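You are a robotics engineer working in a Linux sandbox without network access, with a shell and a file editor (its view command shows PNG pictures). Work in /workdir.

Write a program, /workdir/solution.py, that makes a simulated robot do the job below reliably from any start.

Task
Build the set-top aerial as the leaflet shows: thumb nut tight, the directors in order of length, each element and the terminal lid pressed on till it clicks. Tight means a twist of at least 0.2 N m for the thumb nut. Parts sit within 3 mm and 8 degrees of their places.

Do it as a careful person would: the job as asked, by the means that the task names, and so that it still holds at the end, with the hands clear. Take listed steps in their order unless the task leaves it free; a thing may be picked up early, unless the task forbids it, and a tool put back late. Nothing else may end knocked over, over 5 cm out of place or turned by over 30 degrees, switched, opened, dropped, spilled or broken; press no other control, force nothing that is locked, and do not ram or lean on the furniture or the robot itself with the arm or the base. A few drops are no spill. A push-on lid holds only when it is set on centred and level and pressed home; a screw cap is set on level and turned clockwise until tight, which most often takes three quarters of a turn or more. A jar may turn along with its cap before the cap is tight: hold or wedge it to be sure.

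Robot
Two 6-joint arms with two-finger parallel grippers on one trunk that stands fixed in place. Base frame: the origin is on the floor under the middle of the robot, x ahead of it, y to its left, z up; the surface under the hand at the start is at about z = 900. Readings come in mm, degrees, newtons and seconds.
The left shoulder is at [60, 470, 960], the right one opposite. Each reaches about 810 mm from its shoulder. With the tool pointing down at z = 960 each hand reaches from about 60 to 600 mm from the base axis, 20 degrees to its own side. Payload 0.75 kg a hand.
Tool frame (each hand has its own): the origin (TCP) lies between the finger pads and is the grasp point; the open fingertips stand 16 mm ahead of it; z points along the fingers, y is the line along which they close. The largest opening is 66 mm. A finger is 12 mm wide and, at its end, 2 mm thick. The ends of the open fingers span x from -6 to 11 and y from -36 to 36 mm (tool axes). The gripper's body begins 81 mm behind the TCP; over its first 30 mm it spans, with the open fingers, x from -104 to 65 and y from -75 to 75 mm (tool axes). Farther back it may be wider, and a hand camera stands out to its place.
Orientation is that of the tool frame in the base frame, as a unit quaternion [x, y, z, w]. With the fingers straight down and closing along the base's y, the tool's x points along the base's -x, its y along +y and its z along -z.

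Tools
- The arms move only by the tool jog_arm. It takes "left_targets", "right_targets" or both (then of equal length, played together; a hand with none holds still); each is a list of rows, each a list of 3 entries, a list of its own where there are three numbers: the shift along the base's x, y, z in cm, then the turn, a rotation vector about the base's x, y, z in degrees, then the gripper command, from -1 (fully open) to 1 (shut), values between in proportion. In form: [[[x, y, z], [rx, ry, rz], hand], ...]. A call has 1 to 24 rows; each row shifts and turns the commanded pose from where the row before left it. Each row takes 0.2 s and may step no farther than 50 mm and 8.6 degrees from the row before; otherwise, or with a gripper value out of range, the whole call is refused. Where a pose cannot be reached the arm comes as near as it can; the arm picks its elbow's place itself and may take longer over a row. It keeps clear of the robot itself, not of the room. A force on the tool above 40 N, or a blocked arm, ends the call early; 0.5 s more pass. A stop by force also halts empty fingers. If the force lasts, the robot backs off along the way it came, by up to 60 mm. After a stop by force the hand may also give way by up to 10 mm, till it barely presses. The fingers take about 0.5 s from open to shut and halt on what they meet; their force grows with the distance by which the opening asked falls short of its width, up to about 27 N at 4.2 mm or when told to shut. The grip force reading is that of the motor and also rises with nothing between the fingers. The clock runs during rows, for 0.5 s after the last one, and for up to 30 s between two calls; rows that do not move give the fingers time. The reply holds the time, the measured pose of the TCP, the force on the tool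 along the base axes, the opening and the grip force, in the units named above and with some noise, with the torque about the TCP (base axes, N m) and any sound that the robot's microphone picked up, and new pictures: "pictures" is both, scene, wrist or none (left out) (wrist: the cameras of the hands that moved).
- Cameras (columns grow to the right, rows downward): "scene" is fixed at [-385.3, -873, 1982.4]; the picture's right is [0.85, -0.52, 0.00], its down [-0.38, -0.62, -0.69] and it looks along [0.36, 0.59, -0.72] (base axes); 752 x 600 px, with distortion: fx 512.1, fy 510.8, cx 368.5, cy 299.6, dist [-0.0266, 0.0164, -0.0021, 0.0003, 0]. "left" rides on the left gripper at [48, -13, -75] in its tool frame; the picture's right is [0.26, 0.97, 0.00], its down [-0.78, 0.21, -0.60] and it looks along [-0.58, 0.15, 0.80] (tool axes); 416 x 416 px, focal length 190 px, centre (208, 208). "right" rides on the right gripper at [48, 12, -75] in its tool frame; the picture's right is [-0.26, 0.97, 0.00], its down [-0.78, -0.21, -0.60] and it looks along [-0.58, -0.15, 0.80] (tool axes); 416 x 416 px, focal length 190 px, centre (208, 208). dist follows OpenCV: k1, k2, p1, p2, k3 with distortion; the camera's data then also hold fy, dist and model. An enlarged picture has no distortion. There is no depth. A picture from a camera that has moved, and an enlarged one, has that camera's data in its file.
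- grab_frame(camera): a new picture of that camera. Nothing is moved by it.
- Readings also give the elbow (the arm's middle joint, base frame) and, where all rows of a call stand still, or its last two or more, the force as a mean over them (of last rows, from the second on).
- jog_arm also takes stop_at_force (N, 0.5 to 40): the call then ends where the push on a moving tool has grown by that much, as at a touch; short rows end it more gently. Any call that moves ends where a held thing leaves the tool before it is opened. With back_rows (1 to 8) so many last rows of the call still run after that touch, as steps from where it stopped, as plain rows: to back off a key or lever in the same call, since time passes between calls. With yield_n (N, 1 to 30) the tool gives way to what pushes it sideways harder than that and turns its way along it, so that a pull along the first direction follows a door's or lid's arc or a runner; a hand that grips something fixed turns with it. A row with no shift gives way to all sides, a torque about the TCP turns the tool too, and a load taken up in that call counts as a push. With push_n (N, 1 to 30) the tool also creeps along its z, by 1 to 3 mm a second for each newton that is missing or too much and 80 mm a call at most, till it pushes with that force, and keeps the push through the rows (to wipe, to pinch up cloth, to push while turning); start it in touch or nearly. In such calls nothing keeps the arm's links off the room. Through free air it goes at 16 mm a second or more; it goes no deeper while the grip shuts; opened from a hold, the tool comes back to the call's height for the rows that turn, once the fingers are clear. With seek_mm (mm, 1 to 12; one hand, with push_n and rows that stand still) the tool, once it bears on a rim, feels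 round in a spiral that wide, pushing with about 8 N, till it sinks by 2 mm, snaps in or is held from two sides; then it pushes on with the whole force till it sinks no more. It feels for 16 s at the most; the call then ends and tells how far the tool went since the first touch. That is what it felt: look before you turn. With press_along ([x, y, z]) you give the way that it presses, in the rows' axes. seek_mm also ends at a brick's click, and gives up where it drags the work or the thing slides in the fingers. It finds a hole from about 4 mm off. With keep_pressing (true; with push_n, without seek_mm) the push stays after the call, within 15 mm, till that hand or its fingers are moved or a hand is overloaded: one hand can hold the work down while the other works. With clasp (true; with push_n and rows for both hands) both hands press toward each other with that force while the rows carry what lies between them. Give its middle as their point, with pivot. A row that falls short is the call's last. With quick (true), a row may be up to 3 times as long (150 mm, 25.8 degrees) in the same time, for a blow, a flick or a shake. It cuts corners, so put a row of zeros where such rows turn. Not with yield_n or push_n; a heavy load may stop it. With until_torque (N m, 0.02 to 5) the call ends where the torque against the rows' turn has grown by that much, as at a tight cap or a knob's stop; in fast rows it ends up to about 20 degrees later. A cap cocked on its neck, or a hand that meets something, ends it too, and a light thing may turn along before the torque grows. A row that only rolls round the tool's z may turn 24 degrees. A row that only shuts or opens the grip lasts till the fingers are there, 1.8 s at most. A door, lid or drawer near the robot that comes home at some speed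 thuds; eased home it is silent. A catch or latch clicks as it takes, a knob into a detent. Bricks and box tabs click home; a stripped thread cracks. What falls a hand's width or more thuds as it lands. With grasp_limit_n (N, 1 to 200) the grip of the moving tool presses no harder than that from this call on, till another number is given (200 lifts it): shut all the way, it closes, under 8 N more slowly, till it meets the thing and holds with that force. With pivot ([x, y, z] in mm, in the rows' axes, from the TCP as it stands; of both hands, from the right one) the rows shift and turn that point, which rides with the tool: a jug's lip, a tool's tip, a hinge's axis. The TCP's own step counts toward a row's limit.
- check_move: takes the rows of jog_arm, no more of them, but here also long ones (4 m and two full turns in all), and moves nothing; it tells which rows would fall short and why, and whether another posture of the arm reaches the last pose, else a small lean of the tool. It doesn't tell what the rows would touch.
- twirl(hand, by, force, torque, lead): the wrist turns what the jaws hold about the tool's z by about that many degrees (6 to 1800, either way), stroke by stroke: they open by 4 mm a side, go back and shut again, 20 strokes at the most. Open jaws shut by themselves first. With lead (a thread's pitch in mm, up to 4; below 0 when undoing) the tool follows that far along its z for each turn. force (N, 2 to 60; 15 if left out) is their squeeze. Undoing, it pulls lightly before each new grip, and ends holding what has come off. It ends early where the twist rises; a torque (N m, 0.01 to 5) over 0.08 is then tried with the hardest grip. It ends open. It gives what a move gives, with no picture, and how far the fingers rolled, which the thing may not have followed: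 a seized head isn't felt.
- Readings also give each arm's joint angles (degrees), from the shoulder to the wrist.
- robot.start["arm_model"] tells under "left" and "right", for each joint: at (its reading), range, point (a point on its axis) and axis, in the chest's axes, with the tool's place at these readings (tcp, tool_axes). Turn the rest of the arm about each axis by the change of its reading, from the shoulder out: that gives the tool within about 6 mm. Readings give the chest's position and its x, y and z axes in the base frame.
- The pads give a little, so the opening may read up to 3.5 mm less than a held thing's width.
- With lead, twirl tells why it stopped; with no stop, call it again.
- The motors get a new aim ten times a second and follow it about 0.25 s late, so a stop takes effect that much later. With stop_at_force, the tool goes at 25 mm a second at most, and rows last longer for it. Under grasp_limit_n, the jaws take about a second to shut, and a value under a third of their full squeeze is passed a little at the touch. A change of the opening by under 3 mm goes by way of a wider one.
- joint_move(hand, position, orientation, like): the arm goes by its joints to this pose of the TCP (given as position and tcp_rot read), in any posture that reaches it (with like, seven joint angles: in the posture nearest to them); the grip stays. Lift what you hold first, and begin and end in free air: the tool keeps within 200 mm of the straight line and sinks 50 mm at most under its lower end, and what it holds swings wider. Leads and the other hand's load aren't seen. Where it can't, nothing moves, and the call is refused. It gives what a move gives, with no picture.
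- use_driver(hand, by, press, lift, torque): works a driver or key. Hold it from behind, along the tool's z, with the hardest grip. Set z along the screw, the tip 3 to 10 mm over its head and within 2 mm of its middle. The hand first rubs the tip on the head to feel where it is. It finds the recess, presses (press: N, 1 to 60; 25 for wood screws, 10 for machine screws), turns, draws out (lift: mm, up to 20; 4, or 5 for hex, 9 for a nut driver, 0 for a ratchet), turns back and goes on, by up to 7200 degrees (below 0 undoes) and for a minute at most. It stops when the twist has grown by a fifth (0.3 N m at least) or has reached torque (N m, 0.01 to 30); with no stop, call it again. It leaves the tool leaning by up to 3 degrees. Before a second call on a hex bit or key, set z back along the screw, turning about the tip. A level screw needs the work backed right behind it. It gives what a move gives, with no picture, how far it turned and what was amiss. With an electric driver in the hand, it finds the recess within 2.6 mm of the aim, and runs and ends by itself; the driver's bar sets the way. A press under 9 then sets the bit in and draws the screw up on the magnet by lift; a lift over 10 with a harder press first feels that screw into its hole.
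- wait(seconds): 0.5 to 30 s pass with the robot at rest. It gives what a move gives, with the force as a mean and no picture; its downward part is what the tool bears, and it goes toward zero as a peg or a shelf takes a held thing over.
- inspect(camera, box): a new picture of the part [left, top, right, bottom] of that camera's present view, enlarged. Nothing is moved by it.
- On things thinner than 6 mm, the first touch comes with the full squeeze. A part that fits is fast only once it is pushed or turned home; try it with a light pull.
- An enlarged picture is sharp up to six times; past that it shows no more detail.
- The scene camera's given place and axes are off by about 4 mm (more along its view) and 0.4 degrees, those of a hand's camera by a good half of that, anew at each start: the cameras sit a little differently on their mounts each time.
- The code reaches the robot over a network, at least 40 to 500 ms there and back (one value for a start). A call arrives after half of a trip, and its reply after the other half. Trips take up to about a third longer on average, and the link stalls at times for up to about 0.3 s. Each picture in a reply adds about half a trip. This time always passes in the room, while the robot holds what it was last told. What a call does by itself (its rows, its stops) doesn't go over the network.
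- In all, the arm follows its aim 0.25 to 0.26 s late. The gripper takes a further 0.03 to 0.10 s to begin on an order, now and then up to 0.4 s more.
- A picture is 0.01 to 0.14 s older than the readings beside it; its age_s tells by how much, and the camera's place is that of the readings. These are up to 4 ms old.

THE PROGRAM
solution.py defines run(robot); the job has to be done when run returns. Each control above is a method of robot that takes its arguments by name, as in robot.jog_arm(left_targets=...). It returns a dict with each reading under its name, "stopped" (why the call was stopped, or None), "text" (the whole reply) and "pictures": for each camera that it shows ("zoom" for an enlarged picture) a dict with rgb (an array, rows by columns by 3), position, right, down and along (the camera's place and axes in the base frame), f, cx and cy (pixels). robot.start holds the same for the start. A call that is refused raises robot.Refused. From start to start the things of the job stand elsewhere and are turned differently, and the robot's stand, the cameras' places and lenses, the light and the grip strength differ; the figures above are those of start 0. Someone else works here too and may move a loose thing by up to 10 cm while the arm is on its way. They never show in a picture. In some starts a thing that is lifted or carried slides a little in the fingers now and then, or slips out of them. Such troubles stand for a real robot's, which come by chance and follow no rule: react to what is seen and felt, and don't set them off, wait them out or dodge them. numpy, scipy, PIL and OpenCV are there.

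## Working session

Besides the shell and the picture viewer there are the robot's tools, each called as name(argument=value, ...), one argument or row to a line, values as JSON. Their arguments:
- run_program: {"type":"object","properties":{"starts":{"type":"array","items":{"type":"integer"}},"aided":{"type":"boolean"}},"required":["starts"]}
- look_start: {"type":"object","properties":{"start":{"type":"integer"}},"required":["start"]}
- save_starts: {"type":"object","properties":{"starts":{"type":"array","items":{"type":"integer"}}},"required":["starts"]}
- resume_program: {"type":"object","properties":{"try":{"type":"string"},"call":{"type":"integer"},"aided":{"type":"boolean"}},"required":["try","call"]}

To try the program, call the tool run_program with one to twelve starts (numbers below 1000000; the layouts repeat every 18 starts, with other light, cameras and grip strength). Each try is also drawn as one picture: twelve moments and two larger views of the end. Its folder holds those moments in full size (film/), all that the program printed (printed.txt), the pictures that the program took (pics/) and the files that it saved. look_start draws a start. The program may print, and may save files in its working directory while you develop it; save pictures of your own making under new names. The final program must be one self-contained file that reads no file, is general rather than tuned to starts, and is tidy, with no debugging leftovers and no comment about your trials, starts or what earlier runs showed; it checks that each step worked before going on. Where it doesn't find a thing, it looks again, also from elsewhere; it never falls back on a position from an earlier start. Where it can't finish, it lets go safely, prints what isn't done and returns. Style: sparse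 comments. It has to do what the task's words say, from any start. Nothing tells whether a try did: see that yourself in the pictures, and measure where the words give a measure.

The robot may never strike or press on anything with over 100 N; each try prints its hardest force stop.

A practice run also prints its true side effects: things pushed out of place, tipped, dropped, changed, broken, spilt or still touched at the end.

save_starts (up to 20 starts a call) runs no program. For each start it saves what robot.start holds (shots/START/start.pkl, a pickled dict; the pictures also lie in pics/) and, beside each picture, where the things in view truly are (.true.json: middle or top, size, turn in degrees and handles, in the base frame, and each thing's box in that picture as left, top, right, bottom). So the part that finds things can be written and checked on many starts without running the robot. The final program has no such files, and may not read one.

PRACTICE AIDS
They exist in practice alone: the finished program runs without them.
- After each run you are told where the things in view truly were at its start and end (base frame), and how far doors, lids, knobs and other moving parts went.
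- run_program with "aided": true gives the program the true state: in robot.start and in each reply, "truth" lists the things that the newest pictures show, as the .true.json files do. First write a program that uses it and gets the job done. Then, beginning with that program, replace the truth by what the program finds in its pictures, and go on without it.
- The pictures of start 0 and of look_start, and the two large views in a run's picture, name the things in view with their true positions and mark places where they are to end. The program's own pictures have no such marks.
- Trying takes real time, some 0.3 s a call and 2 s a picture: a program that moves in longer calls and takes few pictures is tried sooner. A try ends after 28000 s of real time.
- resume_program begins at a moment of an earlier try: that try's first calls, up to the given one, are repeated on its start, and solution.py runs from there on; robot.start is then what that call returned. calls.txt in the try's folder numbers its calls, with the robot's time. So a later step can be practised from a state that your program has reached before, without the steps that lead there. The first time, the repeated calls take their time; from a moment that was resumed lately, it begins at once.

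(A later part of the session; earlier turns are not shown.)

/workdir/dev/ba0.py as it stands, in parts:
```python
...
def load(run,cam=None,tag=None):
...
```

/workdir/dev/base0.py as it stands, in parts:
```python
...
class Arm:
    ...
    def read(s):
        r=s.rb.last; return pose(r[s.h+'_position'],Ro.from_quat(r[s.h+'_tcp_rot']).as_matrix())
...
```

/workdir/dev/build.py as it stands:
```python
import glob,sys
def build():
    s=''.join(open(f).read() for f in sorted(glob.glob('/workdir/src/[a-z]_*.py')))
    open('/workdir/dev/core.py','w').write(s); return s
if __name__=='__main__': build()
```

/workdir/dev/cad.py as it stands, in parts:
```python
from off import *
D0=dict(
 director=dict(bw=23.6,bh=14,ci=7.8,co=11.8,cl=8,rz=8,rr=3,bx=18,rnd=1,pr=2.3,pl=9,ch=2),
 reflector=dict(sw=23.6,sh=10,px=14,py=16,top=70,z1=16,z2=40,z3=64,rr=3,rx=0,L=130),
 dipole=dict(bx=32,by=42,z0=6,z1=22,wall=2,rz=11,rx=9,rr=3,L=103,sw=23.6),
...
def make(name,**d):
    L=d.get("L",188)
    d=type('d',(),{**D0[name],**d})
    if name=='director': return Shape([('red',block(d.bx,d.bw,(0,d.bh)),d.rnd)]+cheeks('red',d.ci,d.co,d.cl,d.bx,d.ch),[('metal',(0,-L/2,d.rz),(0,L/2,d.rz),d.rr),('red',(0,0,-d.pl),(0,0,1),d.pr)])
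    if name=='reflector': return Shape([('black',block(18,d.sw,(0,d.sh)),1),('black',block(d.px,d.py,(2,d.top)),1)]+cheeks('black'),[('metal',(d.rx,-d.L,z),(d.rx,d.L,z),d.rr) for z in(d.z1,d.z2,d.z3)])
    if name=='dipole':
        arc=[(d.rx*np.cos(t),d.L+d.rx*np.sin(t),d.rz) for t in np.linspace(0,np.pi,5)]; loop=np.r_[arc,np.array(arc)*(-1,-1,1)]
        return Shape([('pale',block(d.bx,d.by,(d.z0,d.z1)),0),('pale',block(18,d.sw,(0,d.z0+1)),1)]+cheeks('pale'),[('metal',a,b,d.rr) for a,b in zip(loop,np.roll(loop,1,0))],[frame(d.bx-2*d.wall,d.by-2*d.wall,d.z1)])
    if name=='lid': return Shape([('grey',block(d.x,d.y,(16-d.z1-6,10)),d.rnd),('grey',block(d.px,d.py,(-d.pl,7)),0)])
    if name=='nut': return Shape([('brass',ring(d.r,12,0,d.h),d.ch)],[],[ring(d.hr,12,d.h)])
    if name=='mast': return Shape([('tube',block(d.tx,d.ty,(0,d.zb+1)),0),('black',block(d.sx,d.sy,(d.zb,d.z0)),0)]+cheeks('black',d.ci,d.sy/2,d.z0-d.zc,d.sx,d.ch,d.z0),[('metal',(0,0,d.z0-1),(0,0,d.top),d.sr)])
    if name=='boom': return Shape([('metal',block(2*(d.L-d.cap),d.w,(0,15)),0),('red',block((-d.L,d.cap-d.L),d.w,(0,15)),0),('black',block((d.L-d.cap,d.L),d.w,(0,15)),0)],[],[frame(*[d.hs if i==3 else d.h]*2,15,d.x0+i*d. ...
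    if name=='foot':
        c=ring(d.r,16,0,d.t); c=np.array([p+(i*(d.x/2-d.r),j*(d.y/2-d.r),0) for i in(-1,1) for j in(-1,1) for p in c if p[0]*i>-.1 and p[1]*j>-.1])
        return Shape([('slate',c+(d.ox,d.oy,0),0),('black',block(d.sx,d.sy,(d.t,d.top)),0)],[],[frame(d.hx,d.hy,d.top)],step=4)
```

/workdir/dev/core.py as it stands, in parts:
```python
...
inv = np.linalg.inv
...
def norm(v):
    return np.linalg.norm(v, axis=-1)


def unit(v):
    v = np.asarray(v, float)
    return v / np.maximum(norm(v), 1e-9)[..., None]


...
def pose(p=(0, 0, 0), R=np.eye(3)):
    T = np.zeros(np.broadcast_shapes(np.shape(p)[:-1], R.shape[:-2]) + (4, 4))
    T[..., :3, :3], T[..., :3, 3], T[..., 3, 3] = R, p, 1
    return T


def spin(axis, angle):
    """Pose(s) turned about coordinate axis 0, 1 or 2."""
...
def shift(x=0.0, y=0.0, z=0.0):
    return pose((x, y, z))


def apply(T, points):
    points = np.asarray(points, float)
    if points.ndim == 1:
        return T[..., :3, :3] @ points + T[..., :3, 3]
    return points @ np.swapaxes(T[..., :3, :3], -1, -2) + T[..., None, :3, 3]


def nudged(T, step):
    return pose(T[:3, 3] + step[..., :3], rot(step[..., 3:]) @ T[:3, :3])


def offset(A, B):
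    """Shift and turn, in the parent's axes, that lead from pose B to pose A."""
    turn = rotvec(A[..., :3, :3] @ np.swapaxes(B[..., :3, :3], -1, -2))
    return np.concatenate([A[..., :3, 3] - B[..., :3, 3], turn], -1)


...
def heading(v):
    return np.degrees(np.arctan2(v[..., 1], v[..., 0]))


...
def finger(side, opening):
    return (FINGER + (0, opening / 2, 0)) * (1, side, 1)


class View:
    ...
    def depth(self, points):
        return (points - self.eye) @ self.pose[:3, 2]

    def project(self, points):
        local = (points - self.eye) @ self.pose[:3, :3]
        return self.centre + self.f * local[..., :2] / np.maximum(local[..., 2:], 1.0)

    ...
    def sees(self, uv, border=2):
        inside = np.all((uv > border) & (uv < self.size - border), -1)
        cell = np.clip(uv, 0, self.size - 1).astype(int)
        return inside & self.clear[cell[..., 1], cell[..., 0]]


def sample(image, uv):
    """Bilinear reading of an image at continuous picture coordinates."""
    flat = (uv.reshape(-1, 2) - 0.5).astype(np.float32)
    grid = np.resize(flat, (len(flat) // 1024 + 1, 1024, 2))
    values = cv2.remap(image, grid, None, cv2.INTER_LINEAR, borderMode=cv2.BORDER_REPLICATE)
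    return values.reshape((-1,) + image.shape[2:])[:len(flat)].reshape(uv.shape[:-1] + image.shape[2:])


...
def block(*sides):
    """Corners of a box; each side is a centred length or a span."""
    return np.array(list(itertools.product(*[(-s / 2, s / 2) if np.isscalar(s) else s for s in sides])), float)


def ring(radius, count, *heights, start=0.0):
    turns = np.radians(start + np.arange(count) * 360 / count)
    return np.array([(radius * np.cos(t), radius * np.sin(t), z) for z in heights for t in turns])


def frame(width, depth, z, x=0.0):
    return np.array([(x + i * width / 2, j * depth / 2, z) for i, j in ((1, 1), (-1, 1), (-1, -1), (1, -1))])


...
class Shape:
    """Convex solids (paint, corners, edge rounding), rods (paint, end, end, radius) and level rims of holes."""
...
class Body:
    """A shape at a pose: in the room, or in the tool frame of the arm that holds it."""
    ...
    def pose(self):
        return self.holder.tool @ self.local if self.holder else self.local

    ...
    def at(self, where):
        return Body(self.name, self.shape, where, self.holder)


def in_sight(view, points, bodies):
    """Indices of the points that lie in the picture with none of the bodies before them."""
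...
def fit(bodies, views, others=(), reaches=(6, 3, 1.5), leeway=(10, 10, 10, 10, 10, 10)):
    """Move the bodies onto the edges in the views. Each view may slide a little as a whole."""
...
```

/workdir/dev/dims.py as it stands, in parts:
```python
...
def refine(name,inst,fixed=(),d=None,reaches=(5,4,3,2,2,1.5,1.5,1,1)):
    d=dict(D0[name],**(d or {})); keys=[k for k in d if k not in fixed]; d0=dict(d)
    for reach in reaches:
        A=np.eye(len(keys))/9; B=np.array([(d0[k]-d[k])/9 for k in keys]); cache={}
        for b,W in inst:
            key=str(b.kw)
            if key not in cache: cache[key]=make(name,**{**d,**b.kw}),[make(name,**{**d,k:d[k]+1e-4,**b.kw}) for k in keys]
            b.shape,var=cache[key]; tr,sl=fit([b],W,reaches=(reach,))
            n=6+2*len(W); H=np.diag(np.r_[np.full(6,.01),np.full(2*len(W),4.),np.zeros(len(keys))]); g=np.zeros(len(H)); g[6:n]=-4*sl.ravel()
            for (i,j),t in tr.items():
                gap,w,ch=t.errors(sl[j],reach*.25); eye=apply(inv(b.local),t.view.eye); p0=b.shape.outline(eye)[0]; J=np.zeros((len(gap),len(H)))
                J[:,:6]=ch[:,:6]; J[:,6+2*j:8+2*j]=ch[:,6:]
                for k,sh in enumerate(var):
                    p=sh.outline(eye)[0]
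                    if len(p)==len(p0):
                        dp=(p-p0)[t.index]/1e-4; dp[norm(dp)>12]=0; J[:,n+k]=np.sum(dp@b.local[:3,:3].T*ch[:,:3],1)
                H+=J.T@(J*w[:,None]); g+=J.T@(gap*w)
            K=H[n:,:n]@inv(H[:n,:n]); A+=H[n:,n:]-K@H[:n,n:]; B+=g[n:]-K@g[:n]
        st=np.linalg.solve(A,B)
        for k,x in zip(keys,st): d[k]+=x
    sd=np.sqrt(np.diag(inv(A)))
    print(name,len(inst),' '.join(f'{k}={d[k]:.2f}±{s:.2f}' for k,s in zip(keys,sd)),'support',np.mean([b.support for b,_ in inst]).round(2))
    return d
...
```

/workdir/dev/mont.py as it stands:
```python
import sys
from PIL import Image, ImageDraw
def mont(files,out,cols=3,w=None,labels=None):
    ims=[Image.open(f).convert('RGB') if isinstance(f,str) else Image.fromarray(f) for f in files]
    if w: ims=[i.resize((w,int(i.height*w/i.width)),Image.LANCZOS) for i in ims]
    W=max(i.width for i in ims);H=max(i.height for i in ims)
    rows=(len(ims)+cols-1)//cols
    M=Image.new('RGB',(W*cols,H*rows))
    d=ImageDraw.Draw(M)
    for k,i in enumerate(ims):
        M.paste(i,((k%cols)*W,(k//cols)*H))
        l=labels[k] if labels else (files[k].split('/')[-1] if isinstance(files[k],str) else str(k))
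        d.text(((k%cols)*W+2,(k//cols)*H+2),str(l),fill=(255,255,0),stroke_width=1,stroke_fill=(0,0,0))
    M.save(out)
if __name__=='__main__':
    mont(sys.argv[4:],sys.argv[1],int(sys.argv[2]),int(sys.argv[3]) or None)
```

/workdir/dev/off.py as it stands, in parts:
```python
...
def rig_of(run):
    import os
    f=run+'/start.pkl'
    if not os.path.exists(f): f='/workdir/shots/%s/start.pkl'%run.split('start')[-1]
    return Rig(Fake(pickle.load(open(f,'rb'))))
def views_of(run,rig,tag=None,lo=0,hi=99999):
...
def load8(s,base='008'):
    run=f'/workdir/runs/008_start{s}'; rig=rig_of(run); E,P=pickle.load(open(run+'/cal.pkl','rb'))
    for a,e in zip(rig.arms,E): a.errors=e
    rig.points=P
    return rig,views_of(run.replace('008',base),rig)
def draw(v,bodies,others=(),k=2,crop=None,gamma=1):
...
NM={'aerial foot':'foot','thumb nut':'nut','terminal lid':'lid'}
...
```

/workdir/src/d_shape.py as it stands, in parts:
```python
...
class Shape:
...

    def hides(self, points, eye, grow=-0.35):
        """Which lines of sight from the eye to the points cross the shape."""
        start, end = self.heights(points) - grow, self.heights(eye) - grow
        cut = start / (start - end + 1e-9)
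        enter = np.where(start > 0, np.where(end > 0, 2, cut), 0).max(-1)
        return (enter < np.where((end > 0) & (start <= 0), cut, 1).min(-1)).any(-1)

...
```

View /workdir/tmp/a.png

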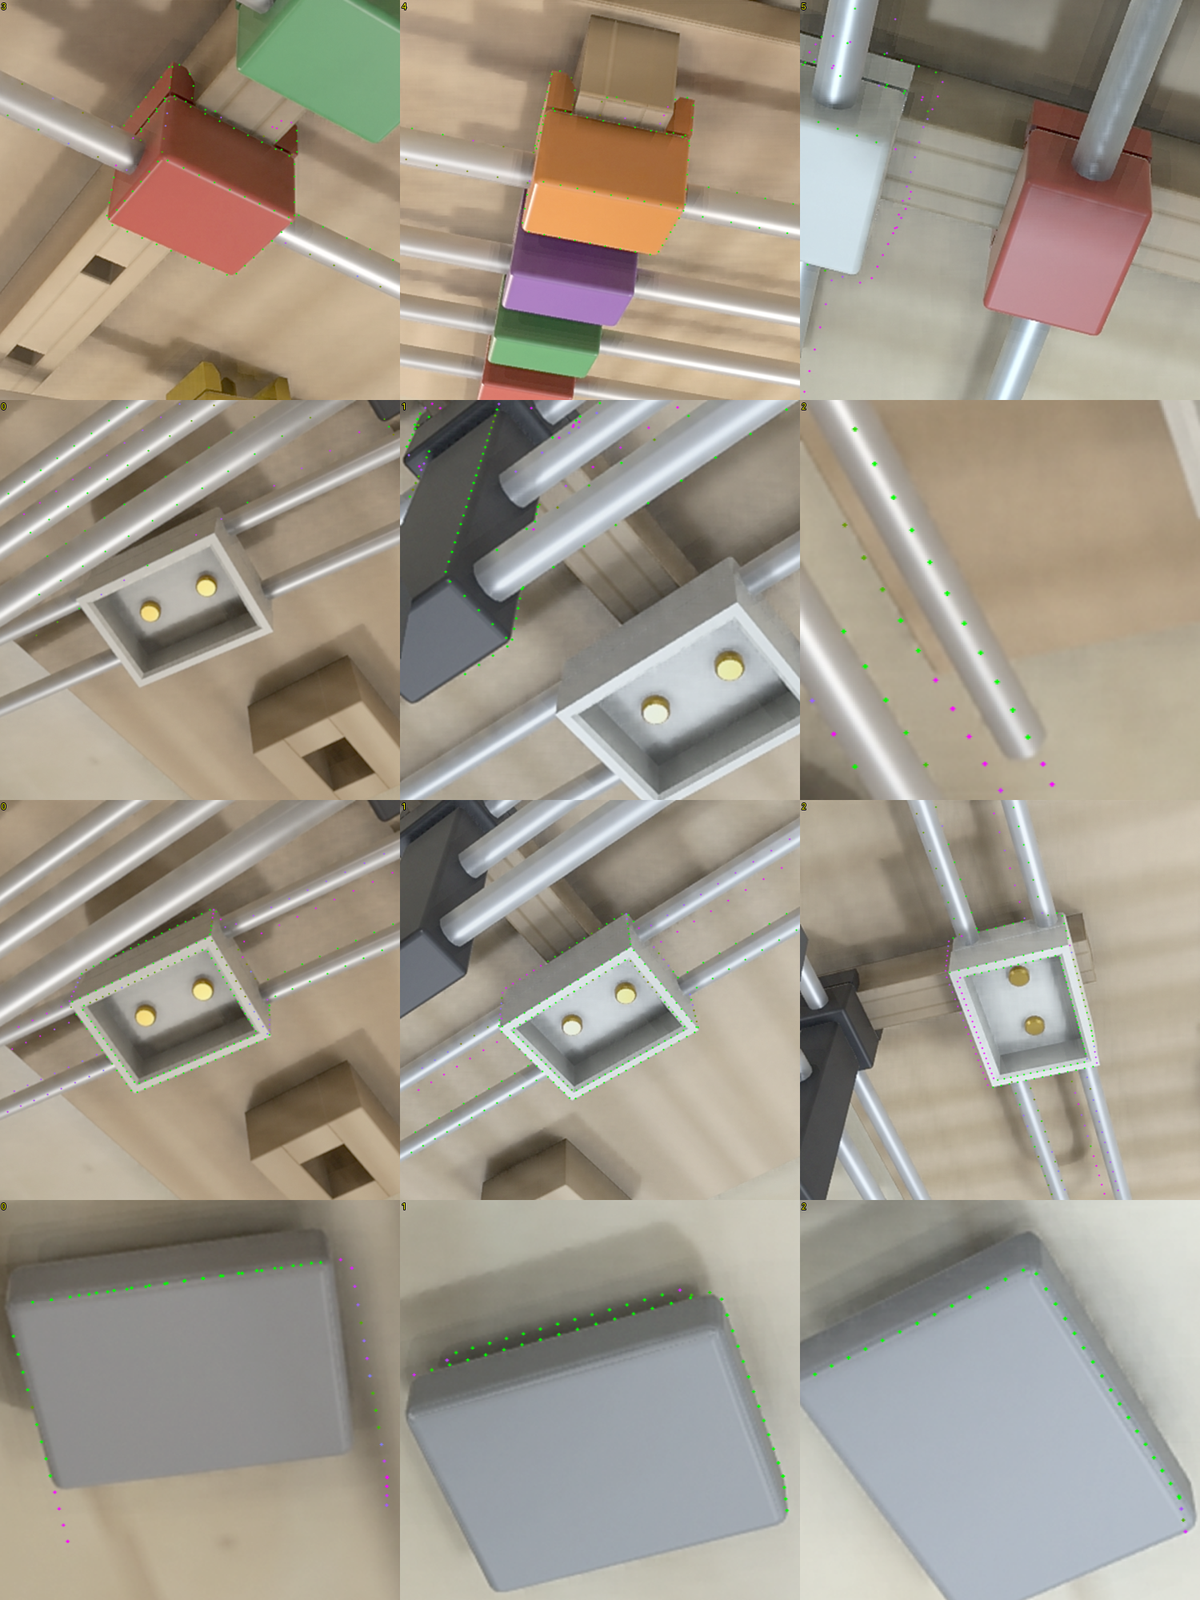

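```bash
cd /workdir; sed -i 's/grow=-0.35/grow=-0.5/' src/d_shape.py; cat > dev/t1.py <<'E'
from off import *
rig,V=load8(10); V=[v for v in V if v.f<200]
G=np.stack(np.meshgrid(np.arange(200,800,1.5),np.arange(-500,400,1.5),[900.],indexing='ij'),-1)[:,:,0]
ims=[]
for i in (1,3,15,21):
    v=V[i]; uv=v.project(G); ok=v.sees(uv)&(v.depth(G)>0)&(norm(G-v.eye)<600)
    g=sample(np.log(v.rgb.astype(np.float32).mean(2)+25),uv); h=cv2.GaussianBlur(g,(0,0),1)-cv2.GaussianBlur(g,(0,0),4)
    ims.append(np.repeat((np.clip(128+h*4000,0,255)*ok).astype(np.uint8)[...,None],3,2))
mont(ims,'tmp/a.png',2)
E
python dev/t1.py
```

```text
(no output)
```

View /workdir/tmp/a.png

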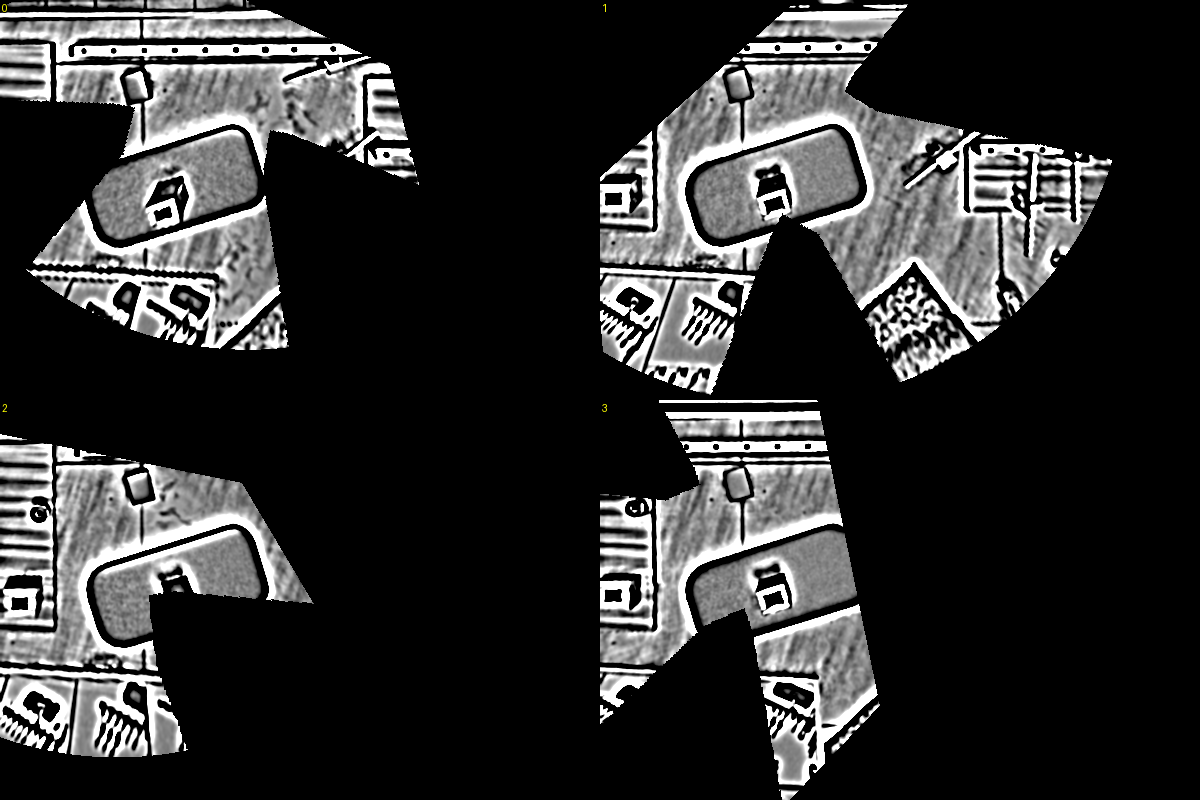

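```bash
cd /workdir; cat > dev/t1.py <<'E'
from off import *
run='/workdir/runs/006_start12'; rig=rig_of(run); V=views_of(run,rig)
print([(v.n,v.arm.name[0],round(v.f),v.state[v.arm.name+'_width']) for v in V])
ims=[]
W=[v for v in V if v.f<200 and v.arm.name=='right']; seen=set()
for v in W:
    w=v.state['right_width']
    if round(w/10) in seen: continue
    seen.add(round(w/10))
    v.clear[:]=True
    b=Body('f',Shape([('black',finger(s,w),0) for s in(-1,1)]),v.pose@inv(v.arm.mount))
    ims.append(draw(v,[b],gamma=.45,k=2))
mont(ims[:2],'tmp/a.png',2)
E
python dev/t1.py
```

```text
[(4, 'r', 190, 65.7), (5, 'r', 474, 65.7), (7, 'r', 190, 32.9), (8, 'r', 474, 32.9), (10, 'r', 190, 0.1), (11, 'r', 474, 0.1)]
```

View /workdir/tmp/a.png

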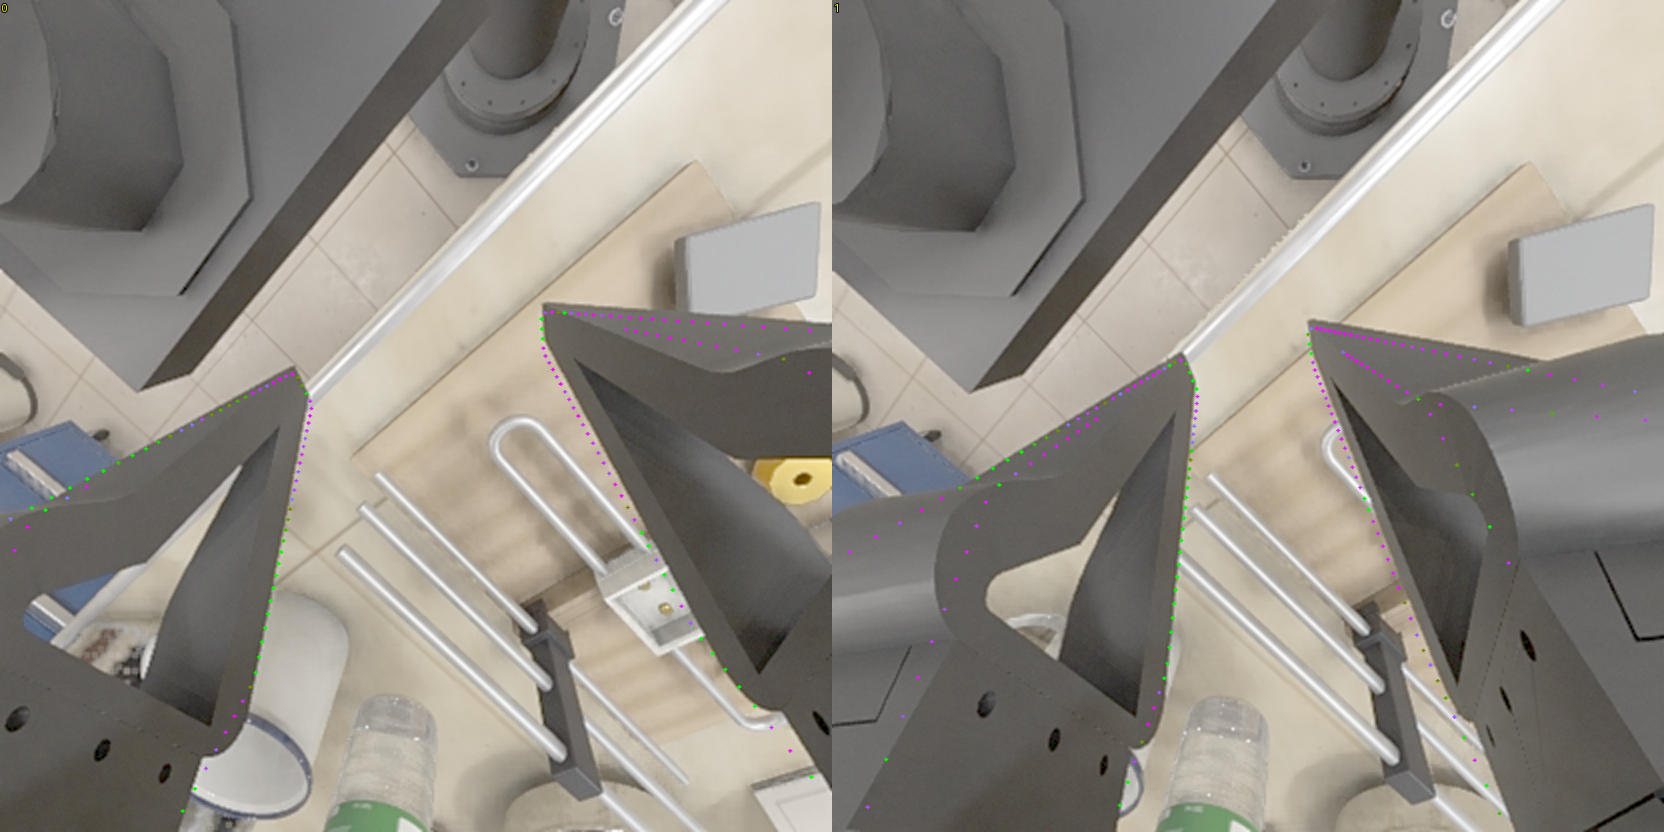

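```bash
cd /workdir; python - <<'E'
s=open('dev/cad.py').read()
s=s.replace("D0=dict(\n","D0=dict(\n pads=dict(a=5.5,b=15,c=3,y0=0),\n")
s=s.replace("    if name=='director'","    if name=='pads': return Shape([('black',np.array([(i*x,j*(y+d.w/2),z) for i in(-1,1) for x,y,z in((d.a,d.y0,16),(d.b,d.c,-15),(0,d.c+3,-15))]),0) for j in(-1,1)],step=1.5)\n    if name=='director'",1)
open('dev/cad.py','w').write(s)
E
cat > dev/t1.py <<'E'
from dims import *
import cad,dims
mk=cad.make
def make2(name,**k):
    sh=mk(name,**k); keep=(sh.edges[0][:,2]>-14.9); sh.edges=[c[keep] for c in sh.edges]; return sh
dims.make=make2
inst=[]
for run in sorted(glob.glob('/workdir/runs/008*'))[:8]:
    rig=rig_of(run); V=views_of(run,rig,'cal')
    for a in rig.arms:
        W=[v for v in V if v.arm is a]
        for v in W: v.clear[:]=True; v.pose=a.mount; v.eye=v.pose[:3,3]
        w=np.mean([v.state[a.name+'_width'] for v in W])
        b=Body('p',make2('pads',w=w),np.eye(4)); b.kw=dict(w=w); fit([b],W,leeway=(4,4,4,.02,.02,.02)); inst.append((b,W))
f0=dims.fit
dims.fit=lambda *a,**k:f0(*a,**k,leeway=(4,4,4,.02,.02,.02))
d=refine('pads',inst,reaches=(3,2,1.5,1,1))
for b,W in inst:
    L=b.local; f0([b],W,reaches=(1,1)); print(offset(L,np.eye(4))[:3],offset(b.local,np.eye(4)),b.support.round(2),b.kw['w'].round(2))
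E
python dev/t1.py
```

```text
pads 16 a=5.18±0.12 b=12.09±0.20 c=1.23±0.79 y0=0.31±0.76 support 0.71
[ 5.52 -1.54 -0.9 ] [ 5.38 -1.74 -0.18 -1.47 -0.41 -0.32] 0.9 65.9
[ 5.15  0.37 -0.36] [ 5.02  0.75 -0.15  1.09  0.13  0.66] 0.84 66.1
[ 4.73  1.55 -1.12] [ 4.59  1.18 -0.62 -1.58 -0.14 -0.58] 0.91 65.8
[ 5.1  -1.78  2.17] [ 4.87 -1.37  2.86  1.83  0.19  0.69] 0.89 66.1
[ 5.    1.89 -2.43] [ 4.75  1.38 -1.81 -1.87  0.16 -0.94] 0.86 65.8
[2.36 1.7  5.95] [ 2.13  2.09  6.49  1.29 -0.44  0.87] 0.55 66.1
[ 4.18 -0.   -4.46] [ 4.07 -0.15 -3.47 -1.63 -0.08 -0.26] 0.81 65.6
[2.37 1.03 3.52] [ 2.21  1.46  3.72  1.36 -0.64  0.69] 0.92 66.0
[2.5  0.69 1.17] [ 2.42  0.36  1.84 -1.65 -0.89 -0.39] 0.89 65.8
[ 5.45 -1.13  0.6 ] [ 5.23 -0.54  0.88  1.54 -0.17  1.09] 0.9 66.1
[3.68 0.92 4.54] [ 3.47  0.18  5.54 -2.68 -1.02 -1.17] 0.52 66.0
[ 4.22 -2.23  0.8 ] [ 4.01 -1.74  1.18  1.63  0.06  0.83] 0.85 66.2
[ 1.26 -0.04  0.43] [ 1.07 -0.38  0.79 -1.45 -0.24 -0.5 ] 0.81 66.0
[ 1.4   1.5  -0.29] [ 1.12  1.59  0.98  1.64 -0.64  0.4 ] 0.91 65.7
[3.72 1.97 2.95] [ 3.57  1.92  4.09 -1.56 -0.2  -0.18] 0.86 66.3
[5.45 1.26 3.11] [5.3  1.65 3.51 1.39 0.17 0.65] 0.88 66.1
```

```bash
cd /workdir; python - <<'E'
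s=open('dev/cad.py').read()
s=s.replace("pads=dict(a=5.5,b=15,c=3,y0=0)","pads=dict(a=5.2,b=12,c=2.5,y0=0,m=3.6,n=1)")
s=s.replace("[(i*x,j*(y+d.w/2),z) for i in(-1,1) for x,y,z in((d.a,d.y0,16),(d.b,d.c,-15),(0,d.c+3,-15))]","[(i*x+m,j*(y+d.w/2),z) for i in(-1,1) for x,y,z,m in((d.a,d.y0,16,d.m),(d.b,d.c,-15,d.n),(0,d.c+3,-15,0))]")
open('dev/cad.py','w').write(s)
s=open('dev/t1.py').read()
s=s.replace("[:8]","").replace("for b,W in inst:\n","print(np.mean([b.local[:3,3] for b,W in inst],0),np.std([b.local[:3,3] for b,W in inst],0))\nfor b,W in inst[:12]:\n")
open('dev/t1.py','w').write(s)
E
python dev/t1.py
```

```text
pads 24 a=5.08±0.10 b=12.44±0.21 c=1.64±0.71 y0=0.04±0.67 m=2.80±1.56 n=1.85±1.58 support 0.79
[ 1.5  -0.02  0.12] [1.66 1.53 2.  ]
[ 2.81 -1.41 -0.72] [ 2.77 -1.53 -0.52 -0.92 -0.41 -0.04] 0.92 65.9
[ 2.47  0.33 -0.68] [ 2.4   0.51 -0.52  0.54  0.16  0.36] 0.85 66.1
[ 2.07  1.61 -1.21] [ 1.99  1.43 -0.99 -0.95 -0.1  -0.25] 0.92 65.8
[ 2.39 -1.86  2.06] [ 2.28 -1.67  2.47  1.12  0.22  0.29] 0.9 66.1
[ 2.32  1.96 -2.6 ] [ 2.18  1.68 -2.22 -1.16  0.17 -0.54] 0.87 65.8
[1.7  3.58 1.53] [ 1.67  3.64  1.63  0.58 -0.18 -0.05] 0.93 66.1
[ 1.45  0.15 -4.32] [ 1.45  0.06 -3.86 -1.05 -0.02  0.01] 0.82 65.6
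[-0.31  1.01  3.26] [-0.4   1.24  3.38  0.82 -0.5   0.39] 0.93 66.0
[-0.15  0.74  1.09] [-0.18  0.61  1.45 -1.03 -0.69 -0.05] 0.9 65.8
[ 2.79 -1.16  0.31] [ 2.63 -0.85  0.52  0.88 -0.12  0.69] 0.91 66.1
[ 2.7  -0.88  0.23] [ 2.35 -2.04  0.63 -3.06 -1.46 -2.15] 0.53 66.0
[ 1.52 -2.26  0.49] [ 1.41 -2.04  0.78  0.95  0.16  0.42] 0.86 66.2
```

```bash
cd /workdir; python - <<'E'
s=open('dev/cad.py').read()
s=s.replace("pads=dict(a=5.2,b=12,c=2.5,y0=0,m=3.6,n=1)","pads=dict(a=5.1,b=12.4,c=0.3,y0=0,m=3.5,n=2)")
open('dev/cad.py','w').write(s)
s=open('dev/dims.py').read()
s=s.replace("np.full(6,.01)","np.full(3,.01),np.full(3,100 if name=='pads' else .01)")
open('dev/dims.py','w').write(s)
s=open('dev/t1.py').read()
s=s.replace("inst.append((b,W))","inst.append((b,W)); a.errors=pickle.load(open(run+'/cal.pkl','rb'))[0][a.side<0]; b.cal=(a.given_mount@inv(a.mount))[:3,3]").replace("inst,reaches","inst,('m','y0'),reaches")
s+="A=np.array([b.local[:3,3]-b.cal for b,W in inst]); print(A.T); print(np.median(A,0),A.std(0))\n"
s=s.replace("inst[:12]","inst[:4]")
open('dev/t1.py','w').write(s)
E
python dev/t1.py
```

```text
pads 24 a=5.13±0.02 b=13.49±0.05 c=3.05±0.08 n=0.71±0.10 support 0.81
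[0.58 0.35 0.93] [1.68 1.51 2.48]
[ 2.38 -1.28 -0.98] [ 2.38 -1.17 -1.07 -0.08 -0.75  0.38] 0.91 65.9
[ 2.01  0.19 -0.98] [ 2.01  0.17 -1.05 -0.25 -0.19  0.02] 0.84 66.1
[ 1.62  1.76 -1.52] [ 1.63  1.83 -1.59  0.   -0.47  0.22] 0.91 65.8
[ 1.92 -2.03  1.83] [ 1.93 -2.07  1.85  0.12 -0.12 -0.17] 0.9 66.1
[[ 0.78  0.24  0.55 -0.4  -0.24 -0.22 -0.14  0.13  0.69  1.09 -1.81  1.23 -1.27 -0.4   0.71  0.74 -0.9   1.61  0.53 -0.42  1.03 -0.18 -2.65  0.92]
 [-0.28 -0.77  0.54  0.03 -0.61  0.13 -0.58  0.1   0.04 -0.04  3.36 -0.22 -0.24  0.55  0.23  0.13  1.79  0.02  0.77  0.63  0.1   1.1   1.66 -0.32]
 [ 0.01 -0.13 -2.53  0.94 -1.58  1.   -2.7   0.73 -0.2   1.51  5.94 -0.2   0.06  0.43  2.67  0.84  5.9  -0.72  0.25  0.53 -2.22  3.58  7.41  1.36]]
[0.18 0.1  0.48] [0.98 0.89 2.52]
```

```bash
cd /workdir; cat > src/e_parts.py <<'E'


# ---------------------------------------------------------------- the parts

PITCH, FIRST_HOLE, STUD_HOLE = 47.0, -211.5, 3
DIRECTORS = {"red": 188, "orange": 179, "yellow": 170, "green": 161, "blue": 152, "purple": 143, "white": 134}
HOLES = dict(zip(["reflector", "dipole", *DIRECTORS], (0, 1, 2, 4, 5, 6, 7, 8, 9)))


def cheeks(paint, length=18, root=0.0, tip=-7.5):
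    section = [(7.9, root), (11.9, root), (11.9, tip), (9.6, tip), (7.9, tip + 0.22 * (root - tip))]
    return [(paint, np.array([(x * length / 2, s * y, z) for x in (-1, 1) for y, z in section]), 0) for s in (-1, 1)]


def element(paint, height, solids, rods, rims=()):
    saddle = [(paint, block(18, 23.8, (0, height)), 1), *cheeks(paint)]
    return Shape(saddle + solids, [(paint, (0, 0, -9), (0, 0, 1), 2.25), *rods], rims)


def part_shapes():
    plate = np.array([p + (i * 99.6, j * 31.6, 0) for i in (-1, 1) for j in (-1, 1) for p in ring(30, 16, 2, 11.8)
                      if min(p[0] * i, p[1] * j) > -0.1])
    bend = np.array([(9 * np.cos(t), 103 + 9 * np.sin(t), 10.3) for t in np.linspace(0, np.pi, 5)])
    loop = np.r_[bend, bend * (-1, -1, 1)]
    shapes = {
        "foot": Shape([("slate", plate, 0), ("black", block(35.6, 31.2, (11.8, 46)), 0)],
                      rims=[frame(23.3, 19.8, 46)], step=4),
        "mast": Shape([("tube", block(19.6, 13.6, (0, 89)), 0), ("black", block(39.7, 23.8, (88, 94.7)), 0),
                       *cheeks("black", 39.7, 94.7, 103)], [("metal", (0, 0, 94), (0, 0, 126), 3)]),
        "boom": Shape([("metal", block(450.6, 15, (0, 15)), 0), ("red", block((-232.3, -225.3), 15, (0, 15)), 0),
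                       ("black", block((225.3, 232.3), 15, (0, 15)), 0)],
                      rims=[frame(7.8, 7.8, 15, FIRST_HOLE + i * PITCH) for i in range(10)], step=4),
        "nut": Shape([("brass", ring(13, 12, 0, 15), 0.8)], rims=[ring(3.6, 12, 15)], step=2),
        "reflector": element("black", 10.3, [("black", block(13, 17, (2, 70)), 1)],
                             [("metal", (0, -130, z), (0, 130, z), 2.95) for z in (15.7, 40, 64)]),
        "dipole": element("pale", 6, [("pale", block(32, 42, (4.4, 22)), 0)],
                          [("metal", a, b, 2.5) for a, b in zip(loop, np.roll(loop, 1, 0))], [frame(27.5, 37.4, 22)]),
        "lid": Shape([("grey", block(33.8, 43.8, (0, 10)), 1.5), ("grey", block(27, 37, (-6, 1)), 0)]),
    }
    for paint, length in DIRECTORS.items():
        shapes[paint] = element(paint, 13.8, [], [("metal", (0, -length / 2, 6.2), (0, length / 2, 6.2), 2.5)])
    return shapes
E
cat >> dev/off.py <<'E'
SH=part_shapes(); LEN={v:k for k,v in DIRECTORS.items()}
def tname(t): return LEN[int(max(t['size']))] if t['name']=='director' else NM.get(t['name'],t['name'])
def truth_hyps(t):
    sh=SH[tname(t)]; c=(sh.low+sh.high)/2; C=shift(*t['centre'][:2],np.mean(t['foot_top_z']))
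    out=[]
    for az in (np.arange(0,360,15) if t['tilt']%180>1 else [0,90]):
        R=spin(2,az)@spin(0,t['tilt'])@spin(2,-az)
        for y in ([t['yaw']-heading(R[:3,0])] if abs(R[2,0])<.95 else np.arange(0,360,6)): out.append(C@spin(2,y)@R@pose(-c))
    return out
E
cat > dev/gt.py <<'E'
from off import *
for s in map(int,sys.argv[1:]):
    rig,V=load8(s); out={}
    for t in rig.state['truth']:
        n=tname(t)
        if n not in SH: continue
        H=[Body(n,SH[n],T) for T in truth_hyps(t)]; c=np.array(t['centre'])
        W=sorted([v for v in V if v.sees(v.project(c),20) and v.depth(c)>0],key=lambda v:v.depth(c)/v.f)[:5]
        if not W: print('unseen',s,n); continue
        for h in H: h.T0=h.local; fit([h],W[:3],reaches=(5,2))
        b=max(H,key=lambda h:h.support); T0=b.T0; rng=np.random.default_rng(0)
        H=[b]+[b.at(nudged(T0,rng.normal(size=6)*(2,2,2,0,0,10*(n=='nut')))) for _ in range(6)]
        for h in H: fit([h],W)
        b=max(H,key=lambda h:h.support); m=(b.shape.low+b.shape.high)/2
        out[n]=(b.local,b.support,apply(b.local,m)-apply(T0,m),offset(b.local,T0)[3:],T0)
    pickle.dump(out,open(f'/workdir/runs/008_start{s}/gt.pkl','wb'))
    print(s,' '.join(f'{n[:3]}{np.round(o[2]).astype(int)}'.replace('  ',' ').replace('[ ','[') for n,o in out.items()),flush=True)
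E
export OMP_NUM_THREADS=1; time (python dev/gt.py 0 1 2 3 4 5 > tmp/c1.txt 2>&1 & python dev/gt.py 6 7 8 10 13 16 > tmp/c2.txt 2>&1; wait); cat tmp/c1.txt tmp/c2.txt
```

```text
0 foo[0 -4 0] mas[-3 -3 0] boo[-1 -3 0] nut[-4 -5 0] ref[-6 -3 -3] dip[-4 -2 -3] red[2 -1 0] ora[3 -1 0] yel[1 -2 1] gre[3 -2 0] blu[1 -3 -1] pur[3 -4 0] whi[1 -3 -1] lid[-4 0 4]
1 foo[-2 -1 1] mas[-4 0 0] boo[-3 -2 -1] nut[-2 0 2] ref[-5 0 -1] dip[-5 -1 0] red[-1 -2 0] ora[-1 0 0] yel[-2 -2 0] gre[-1 0 0] blu[-2 -2 0] pur[0 -2 0] whi[-1 -2 1] lid[-5 0 -1]
2 foo[0 -5 0] mas[-1 -3 1] boo[-1 -6 -1] nut[-6 -4 -1] ref[3 0 -2] dip[-5 -4 -4] red[-1 -4 -2] ora[5 -3 -2] yel[1 -2 2] gre[3 -2 1] blu[0 -2 2] pur[3 -2 2] whi[2 -3 -1] lid[-5 -4 0]
3 foo[3 -3 0] mas[1 -4 -1] boo[1 -3 4] nut[2 -3 -1] ref[0 -1 0] dip[0 -2 -1] red[4 -3 0] ora[4 -2 0] yel[2 0 3] gre[3 -2 3] blu[3 -1 4] pur[1 -1 4] whi[2 -3 -1] lid[2 -4 -2]
4 foo[-2 5 -3] mas[0 5 -2] boo[-3 -2 0] nut[-1 5 -3] ref[3 4 -3] dip[1 2 -1] red[-6 1 -6] ora[0 3 -2] yel[-5 1 -6] gre[-4 1 -2] blu[-4 2 -7] pur[-2 1 -4] whi[-5 1 -3] lid[0 5 -3]
5 foo[-7 2 2] mas[-8 2 -1] boo[-3 0 1] nut[-2 -1 -2] ref[-7 0 -3] dip[-5 1 0] red[-3 2 -2] ora[-3 1 -1] yel[-3 2 -2] gre[-3 2 -2] blu[-3 2 -1] pur[-3 1 -1] whi[-5 1 0] lid[-7 -1 2]
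6 foo[-2 5 0] mas[0 5 1] boo[-2 -2 5] nut[2 5 -1] ref[1 4 -1] dip[-1 3 0] red[-2 4 1] ora[-5 0 -2] yel[-4 3 0] gre[-6 1 -2] blu[-4 4 0] pur[-2 3 1] whi[-1 4 0] lid[-4 1 -3]
7 foo[1 3 3] mas[-4 -2 1] boo[4 0 -4] nut[2 5 0] ref[-4 -1 -5] dip[6 3 -5] red[-7 0 1] ora[-3 -1 3] yel[-7 -1 2] gre[-3 0 2] blu[-5 0 2] pur[-6 -1 -3] whi[3 -1 -1] lid[7 3 -5]
8 foo[8 4 -5] mas[4 0 1] boo[6 1 -2] ref[2 1 0] dip[5 1 -3] red[0 4 -2] ora[1 2 -1] yel[-1 4 -1] gre[-3 2 -2] blu[4 3 -5] pur[-1 4 -3] whi[0 2 -2] lid[1 2 1]
10 foo[-2 2 -3] mas[0 1 -2] boo[-3 -1 -2] nut[-2 1 -2] ref[0 2 -3] dip[-1 2 -2] red[-2 3 -1] ora[-7 1 -3] yel[-5 1 -4] gre[-7 1 -5] blu[-4 1 -2] pur[-7 1 -4] whi[-5 2 -2] lid[-3 1 -2]
13 foo[-7 -2 0] mas[-8 -1 0] boo[-6 -4 -1] nut[-9 -1 0] ref[-9 -2 -2] dip[-7 0 -2] red[-2 -3 0] ora[-2 -2 0] yel[-5 -2 0] gre[-2 -2 -3] blu[-6 -2 0] pur[-3 -3 0] whi[-4 -3 0] lid[-8 -1 -1]
16 foo[1 -4 0] mas[-5 -4 1] boo[0 -4 2] nut[-4 -3 -1] ref[-2 -1 -4] dip[-1 -4 0] red[4 -3 1] ora[4 -1 -2] yel[2 -2 -2] gre[5 0 -4] blu[2 -3 0] pur[5 -1 -1] whi[3 -3 1] lid[-1 -5 0]
real	0m35.894s
user	1m7.952s
sys	0m0.695s
```

```bash
cd /workdir; cat > dev/col.py <<'E'
from off import *
M=np.array([[1/3,1/3,1/3],[1,0,-1],[-.5,1,-.5]])
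G=np.stack(np.meshgrid(np.arange(300,620,8),np.arange(-600,500,8),[900.],indexing='ij'),-1).reshape(-1,3)
S={}
for s in (0,1,2,3,4,5,6,7,8,10,13,16):
    rig,V=load8(s); gt=pickle.load(open(f'/workdir/runs/008_start{s}/gt.pkl','rb')); B=[Body(n,SH[n],g[0]) for n,g in gt.items()]
    for a in rig.arms:
        W=[v for v in V if v.arm is a]; tab=[]
        for v in W:
            v.lab=(np.log(cv2.GaussianBlur(v.rgb.astype(np.float32),(0,0),.6)+25)@M.T).astype(np.float32)
            uv=v.project(G); ok=v.sees(uv)&(v.depth(G)>0)&(norm(G-v.eye)<550); c=sample(v.lab,uv); c[~ok]=np.nan; tab.append(c)
        tab=np.array(tab); import warnings; warnings.simplefilter('ignore'); med=np.nanmedian(tab,0); ref=np.nanmedian(med,0)
        per=np.nanmedian(tab-med,1)
        print(s,a.name[0],ref,'per-view sd',np.nanstd(per,0))
        for v in W:
            S.setdefault('bg',[]).append((v.lab[v.clear][::300]-ref) if v.f<200 else np.zeros((0,3)))
            for b in B:
                P=apply(b.local,b.shape.skin); N=b.shape.normals@b.local[:3,:3].T
                if v.depth(b.local[:3,3])/v.f>1.2: continue
                f=np.sum(N*unit(v.eye-P),1)>.3; i=np.nonzero(f)[0][in_sight(v,P[f],B)]
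                c=sample(v.lab,v.project(P[i]))-ref if len(i) else np.zeros((0,3))
                for p in set(b.shape.paints[i]): S.setdefault('boom' if b.name=='boom' and p=='metal' else str(p),[]).append(c[b.shape.paints[i]==p][:200])
        S.setdefault('table',[]).append((tab-ref)[~np.isnan(tab[...,0])][::10])
S={k:np.concatenate(v) for k,v in S.items()}; pickle.dump(S,open('tmp/col.pkl','wb'))
for k,c in S.items(): print(f'{k:7}',len(c),*np.percentile(c,(10,25,50,75,90),axis=0).T)
E
python dev/col.py
```

```text
0 l [5.14 0.29 0.04] per-view sd [0.04 0.01 0.  ]
0 r [5.07 0.27 0.04] per-view sd [0.04 0.01 0.  ]
1 l [5.08 0.23 0.04] per-view sd [0.06 0.01 0.  ]
1 r [5.18 0.22 0.03] per-view sd [0.07 0.02 0.  ]
2 l [5.04 0.33 0.05] per-view sd [0.07 0.01 0.  ]
2 r [4.97 0.23 0.05] per-view sd [0.08 0.01 0.  ]
3 l [5.22 0.15 0.06] per-view sd [0.08 0.01 0.  ]
3 r [5.22 0.03 0.08] per-view sd [0.08 0.01 0.  ]
4 l [5.03 0.21 0.03] per-view sd [0.08 0.02 0.  ]
4 r [5.08 0.25 0.03] per-view sd [0.08 0.01 0.  ]
5 l [5.22 0.19 0.05] per-view sd [0.08 0.01 0.  ]
5 r [5.19 0.2  0.05] per-view sd [0.06 0.01 0.  ]
6 l [4.9  0.3  0.07] per-view sd [0.06 0.07 0.05]
6 r [4.92 0.32 0.06] per-view sd [0.04 0.01 0.  ]
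7 l [5.15 0.21 0.04] per-view sd [0.06 0.01 0.  ]
7 r [5.22 0.15 0.04] per-view sd [0.07 0.01 0.  ]
8 l [5.1  0.29 0.07] per-view sd [0.05 0.01 0.  ]
8 r [5.17 0.26 0.07] per-view sd [0.07 0.01 0.  ]
10 l [5.37 0.18 0.03] per-view sd [0.09 0.01 0.  ]
10 r [5.22 0.1  0.04] per-view sd [0.07 0.01 0.  ]
13 l [5.07 0.24 0.07] per-view sd [0.07 0.01 0.  ]
13 r [4.97 0.35 0.06] per-view sd [0.08 0.01 0.  ]
16 l [5.15 0.04 0.06] per-view sd [0.08 0.01 0.  ]
16 r [5.03 0.14 0.04] per-view sd [0.07 0.01 0.  ]
bg      120263 [-0.99 -0.53 -0.12  0.1   0.23] [-0.24 -0.14 -0.05  0.02  0.12] [-0.05 -0.03 -0.02 -0.    0.01]
boom    16712 [-0.45 -0.11  0.12  0.28  0.4 ] [-0.24 -0.23 -0.21 -0.17 -0.09] [-0.05 -0.04 -0.04 -0.03 -0.02]
red     9028 [-1.07 -0.93 -0.49 -0.31 -0.17] [0.13 0.32 0.5  0.63 0.7 ] [-0.39 -0.34 -0.29 -0.22 -0.08]
white   5823 [-0.6  -0.45  0.01  0.25  0.33] [-0.19 -0.18 -0.15 -0.05  0.  ] [-0.03 -0.03 -0.03 -0.02 -0.01]
metal   70016 [-0.46 -0.31 -0.14  0.09  0.25] [-0.22 -0.2  -0.15 -0.04  0.07] [-0.04 -0.04 -0.03 -0.02 -0.  ]
slate   17645 [-1.26 -1.08 -0.87 -0.74 -0.59] [-0.28 -0.25 -0.24 -0.2  -0.07] [-0.06 -0.06 -0.05 -0.04 -0.02]
blue    6984 [-0.95 -0.81 -0.44 -0.27 -0.15] [-1.07 -0.94 -0.77 -0.55 -0.28] [-0.13 -0.12 -0.11 -0.1  -0.07]
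black   18895 [-1.52 -1.36 -1.18 -0.86 -0.47] [-0.25 -0.22 -0.16 -0.09  0.  ] [-0.06 -0.05 -0.04 -0.03 -0.01]
yellow  6785 [-0.86 -0.72 -0.29 -0.13 -0.01] [0.19 0.52 0.7  0.83 0.94] [0.04 0.18 0.25 0.32 0.38]
green   6433 [-1.05 -0.84 -0.48 -0.31 -0.14] [-0.35 -0.33 -0.23 -0.1   0.01] [0.01 0.2  0.3  0.39 0.46]
orange  5869 [-0.83 -0.61 -0.32 -0.18 -0.08] [0.09 0.39 0.68 0.79 0.9 ] [-0.08 -0.06 -0.04 -0.02  0.01]
purple  7665 [-0.94 -0.77 -0.36 -0.21 -0.08] [-0.45 -0.43 -0.35 -0.22 -0.05] [-0.49 -0.44 -0.38 -0.28 -0.07]
table   75073 [-0.63 -0.23 -0.02  0.12  0.22] [-0.2  -0.06  0.    0.11  0.15] [-0.04 -0.02 -0.    0.01  0.01]
grey    10136 [-0.73 -0.34 -0.24 -0.16 -0.1 ] [-0.25 -0.24 -0.24 -0.15 -0.04] [-0.05 -0.04 -0.04 -0.03 -0.01]
pale    12686 [-0.63 -0.41 -0.17  0.04  0.2 ] [-0.18 -0.17 -0.14 -0.08 -0.02] [-0.03 -0.02 -0.02 -0.01 -0.01]
brass   7218 [-0.92 -0.79 -0.58 -0.25  0.16] [0.07 0.28 0.68 0.8  0.86] [0.   0.07 0.19 0.24 0.26]
tube    8506 [-0.56 -0.48 -0.37 -0.24 -0.12] [-0.21 -0.06 -0.01  0.03  0.07] [-0.04 -0.02 -0.01 -0.01 -0.  ]
```

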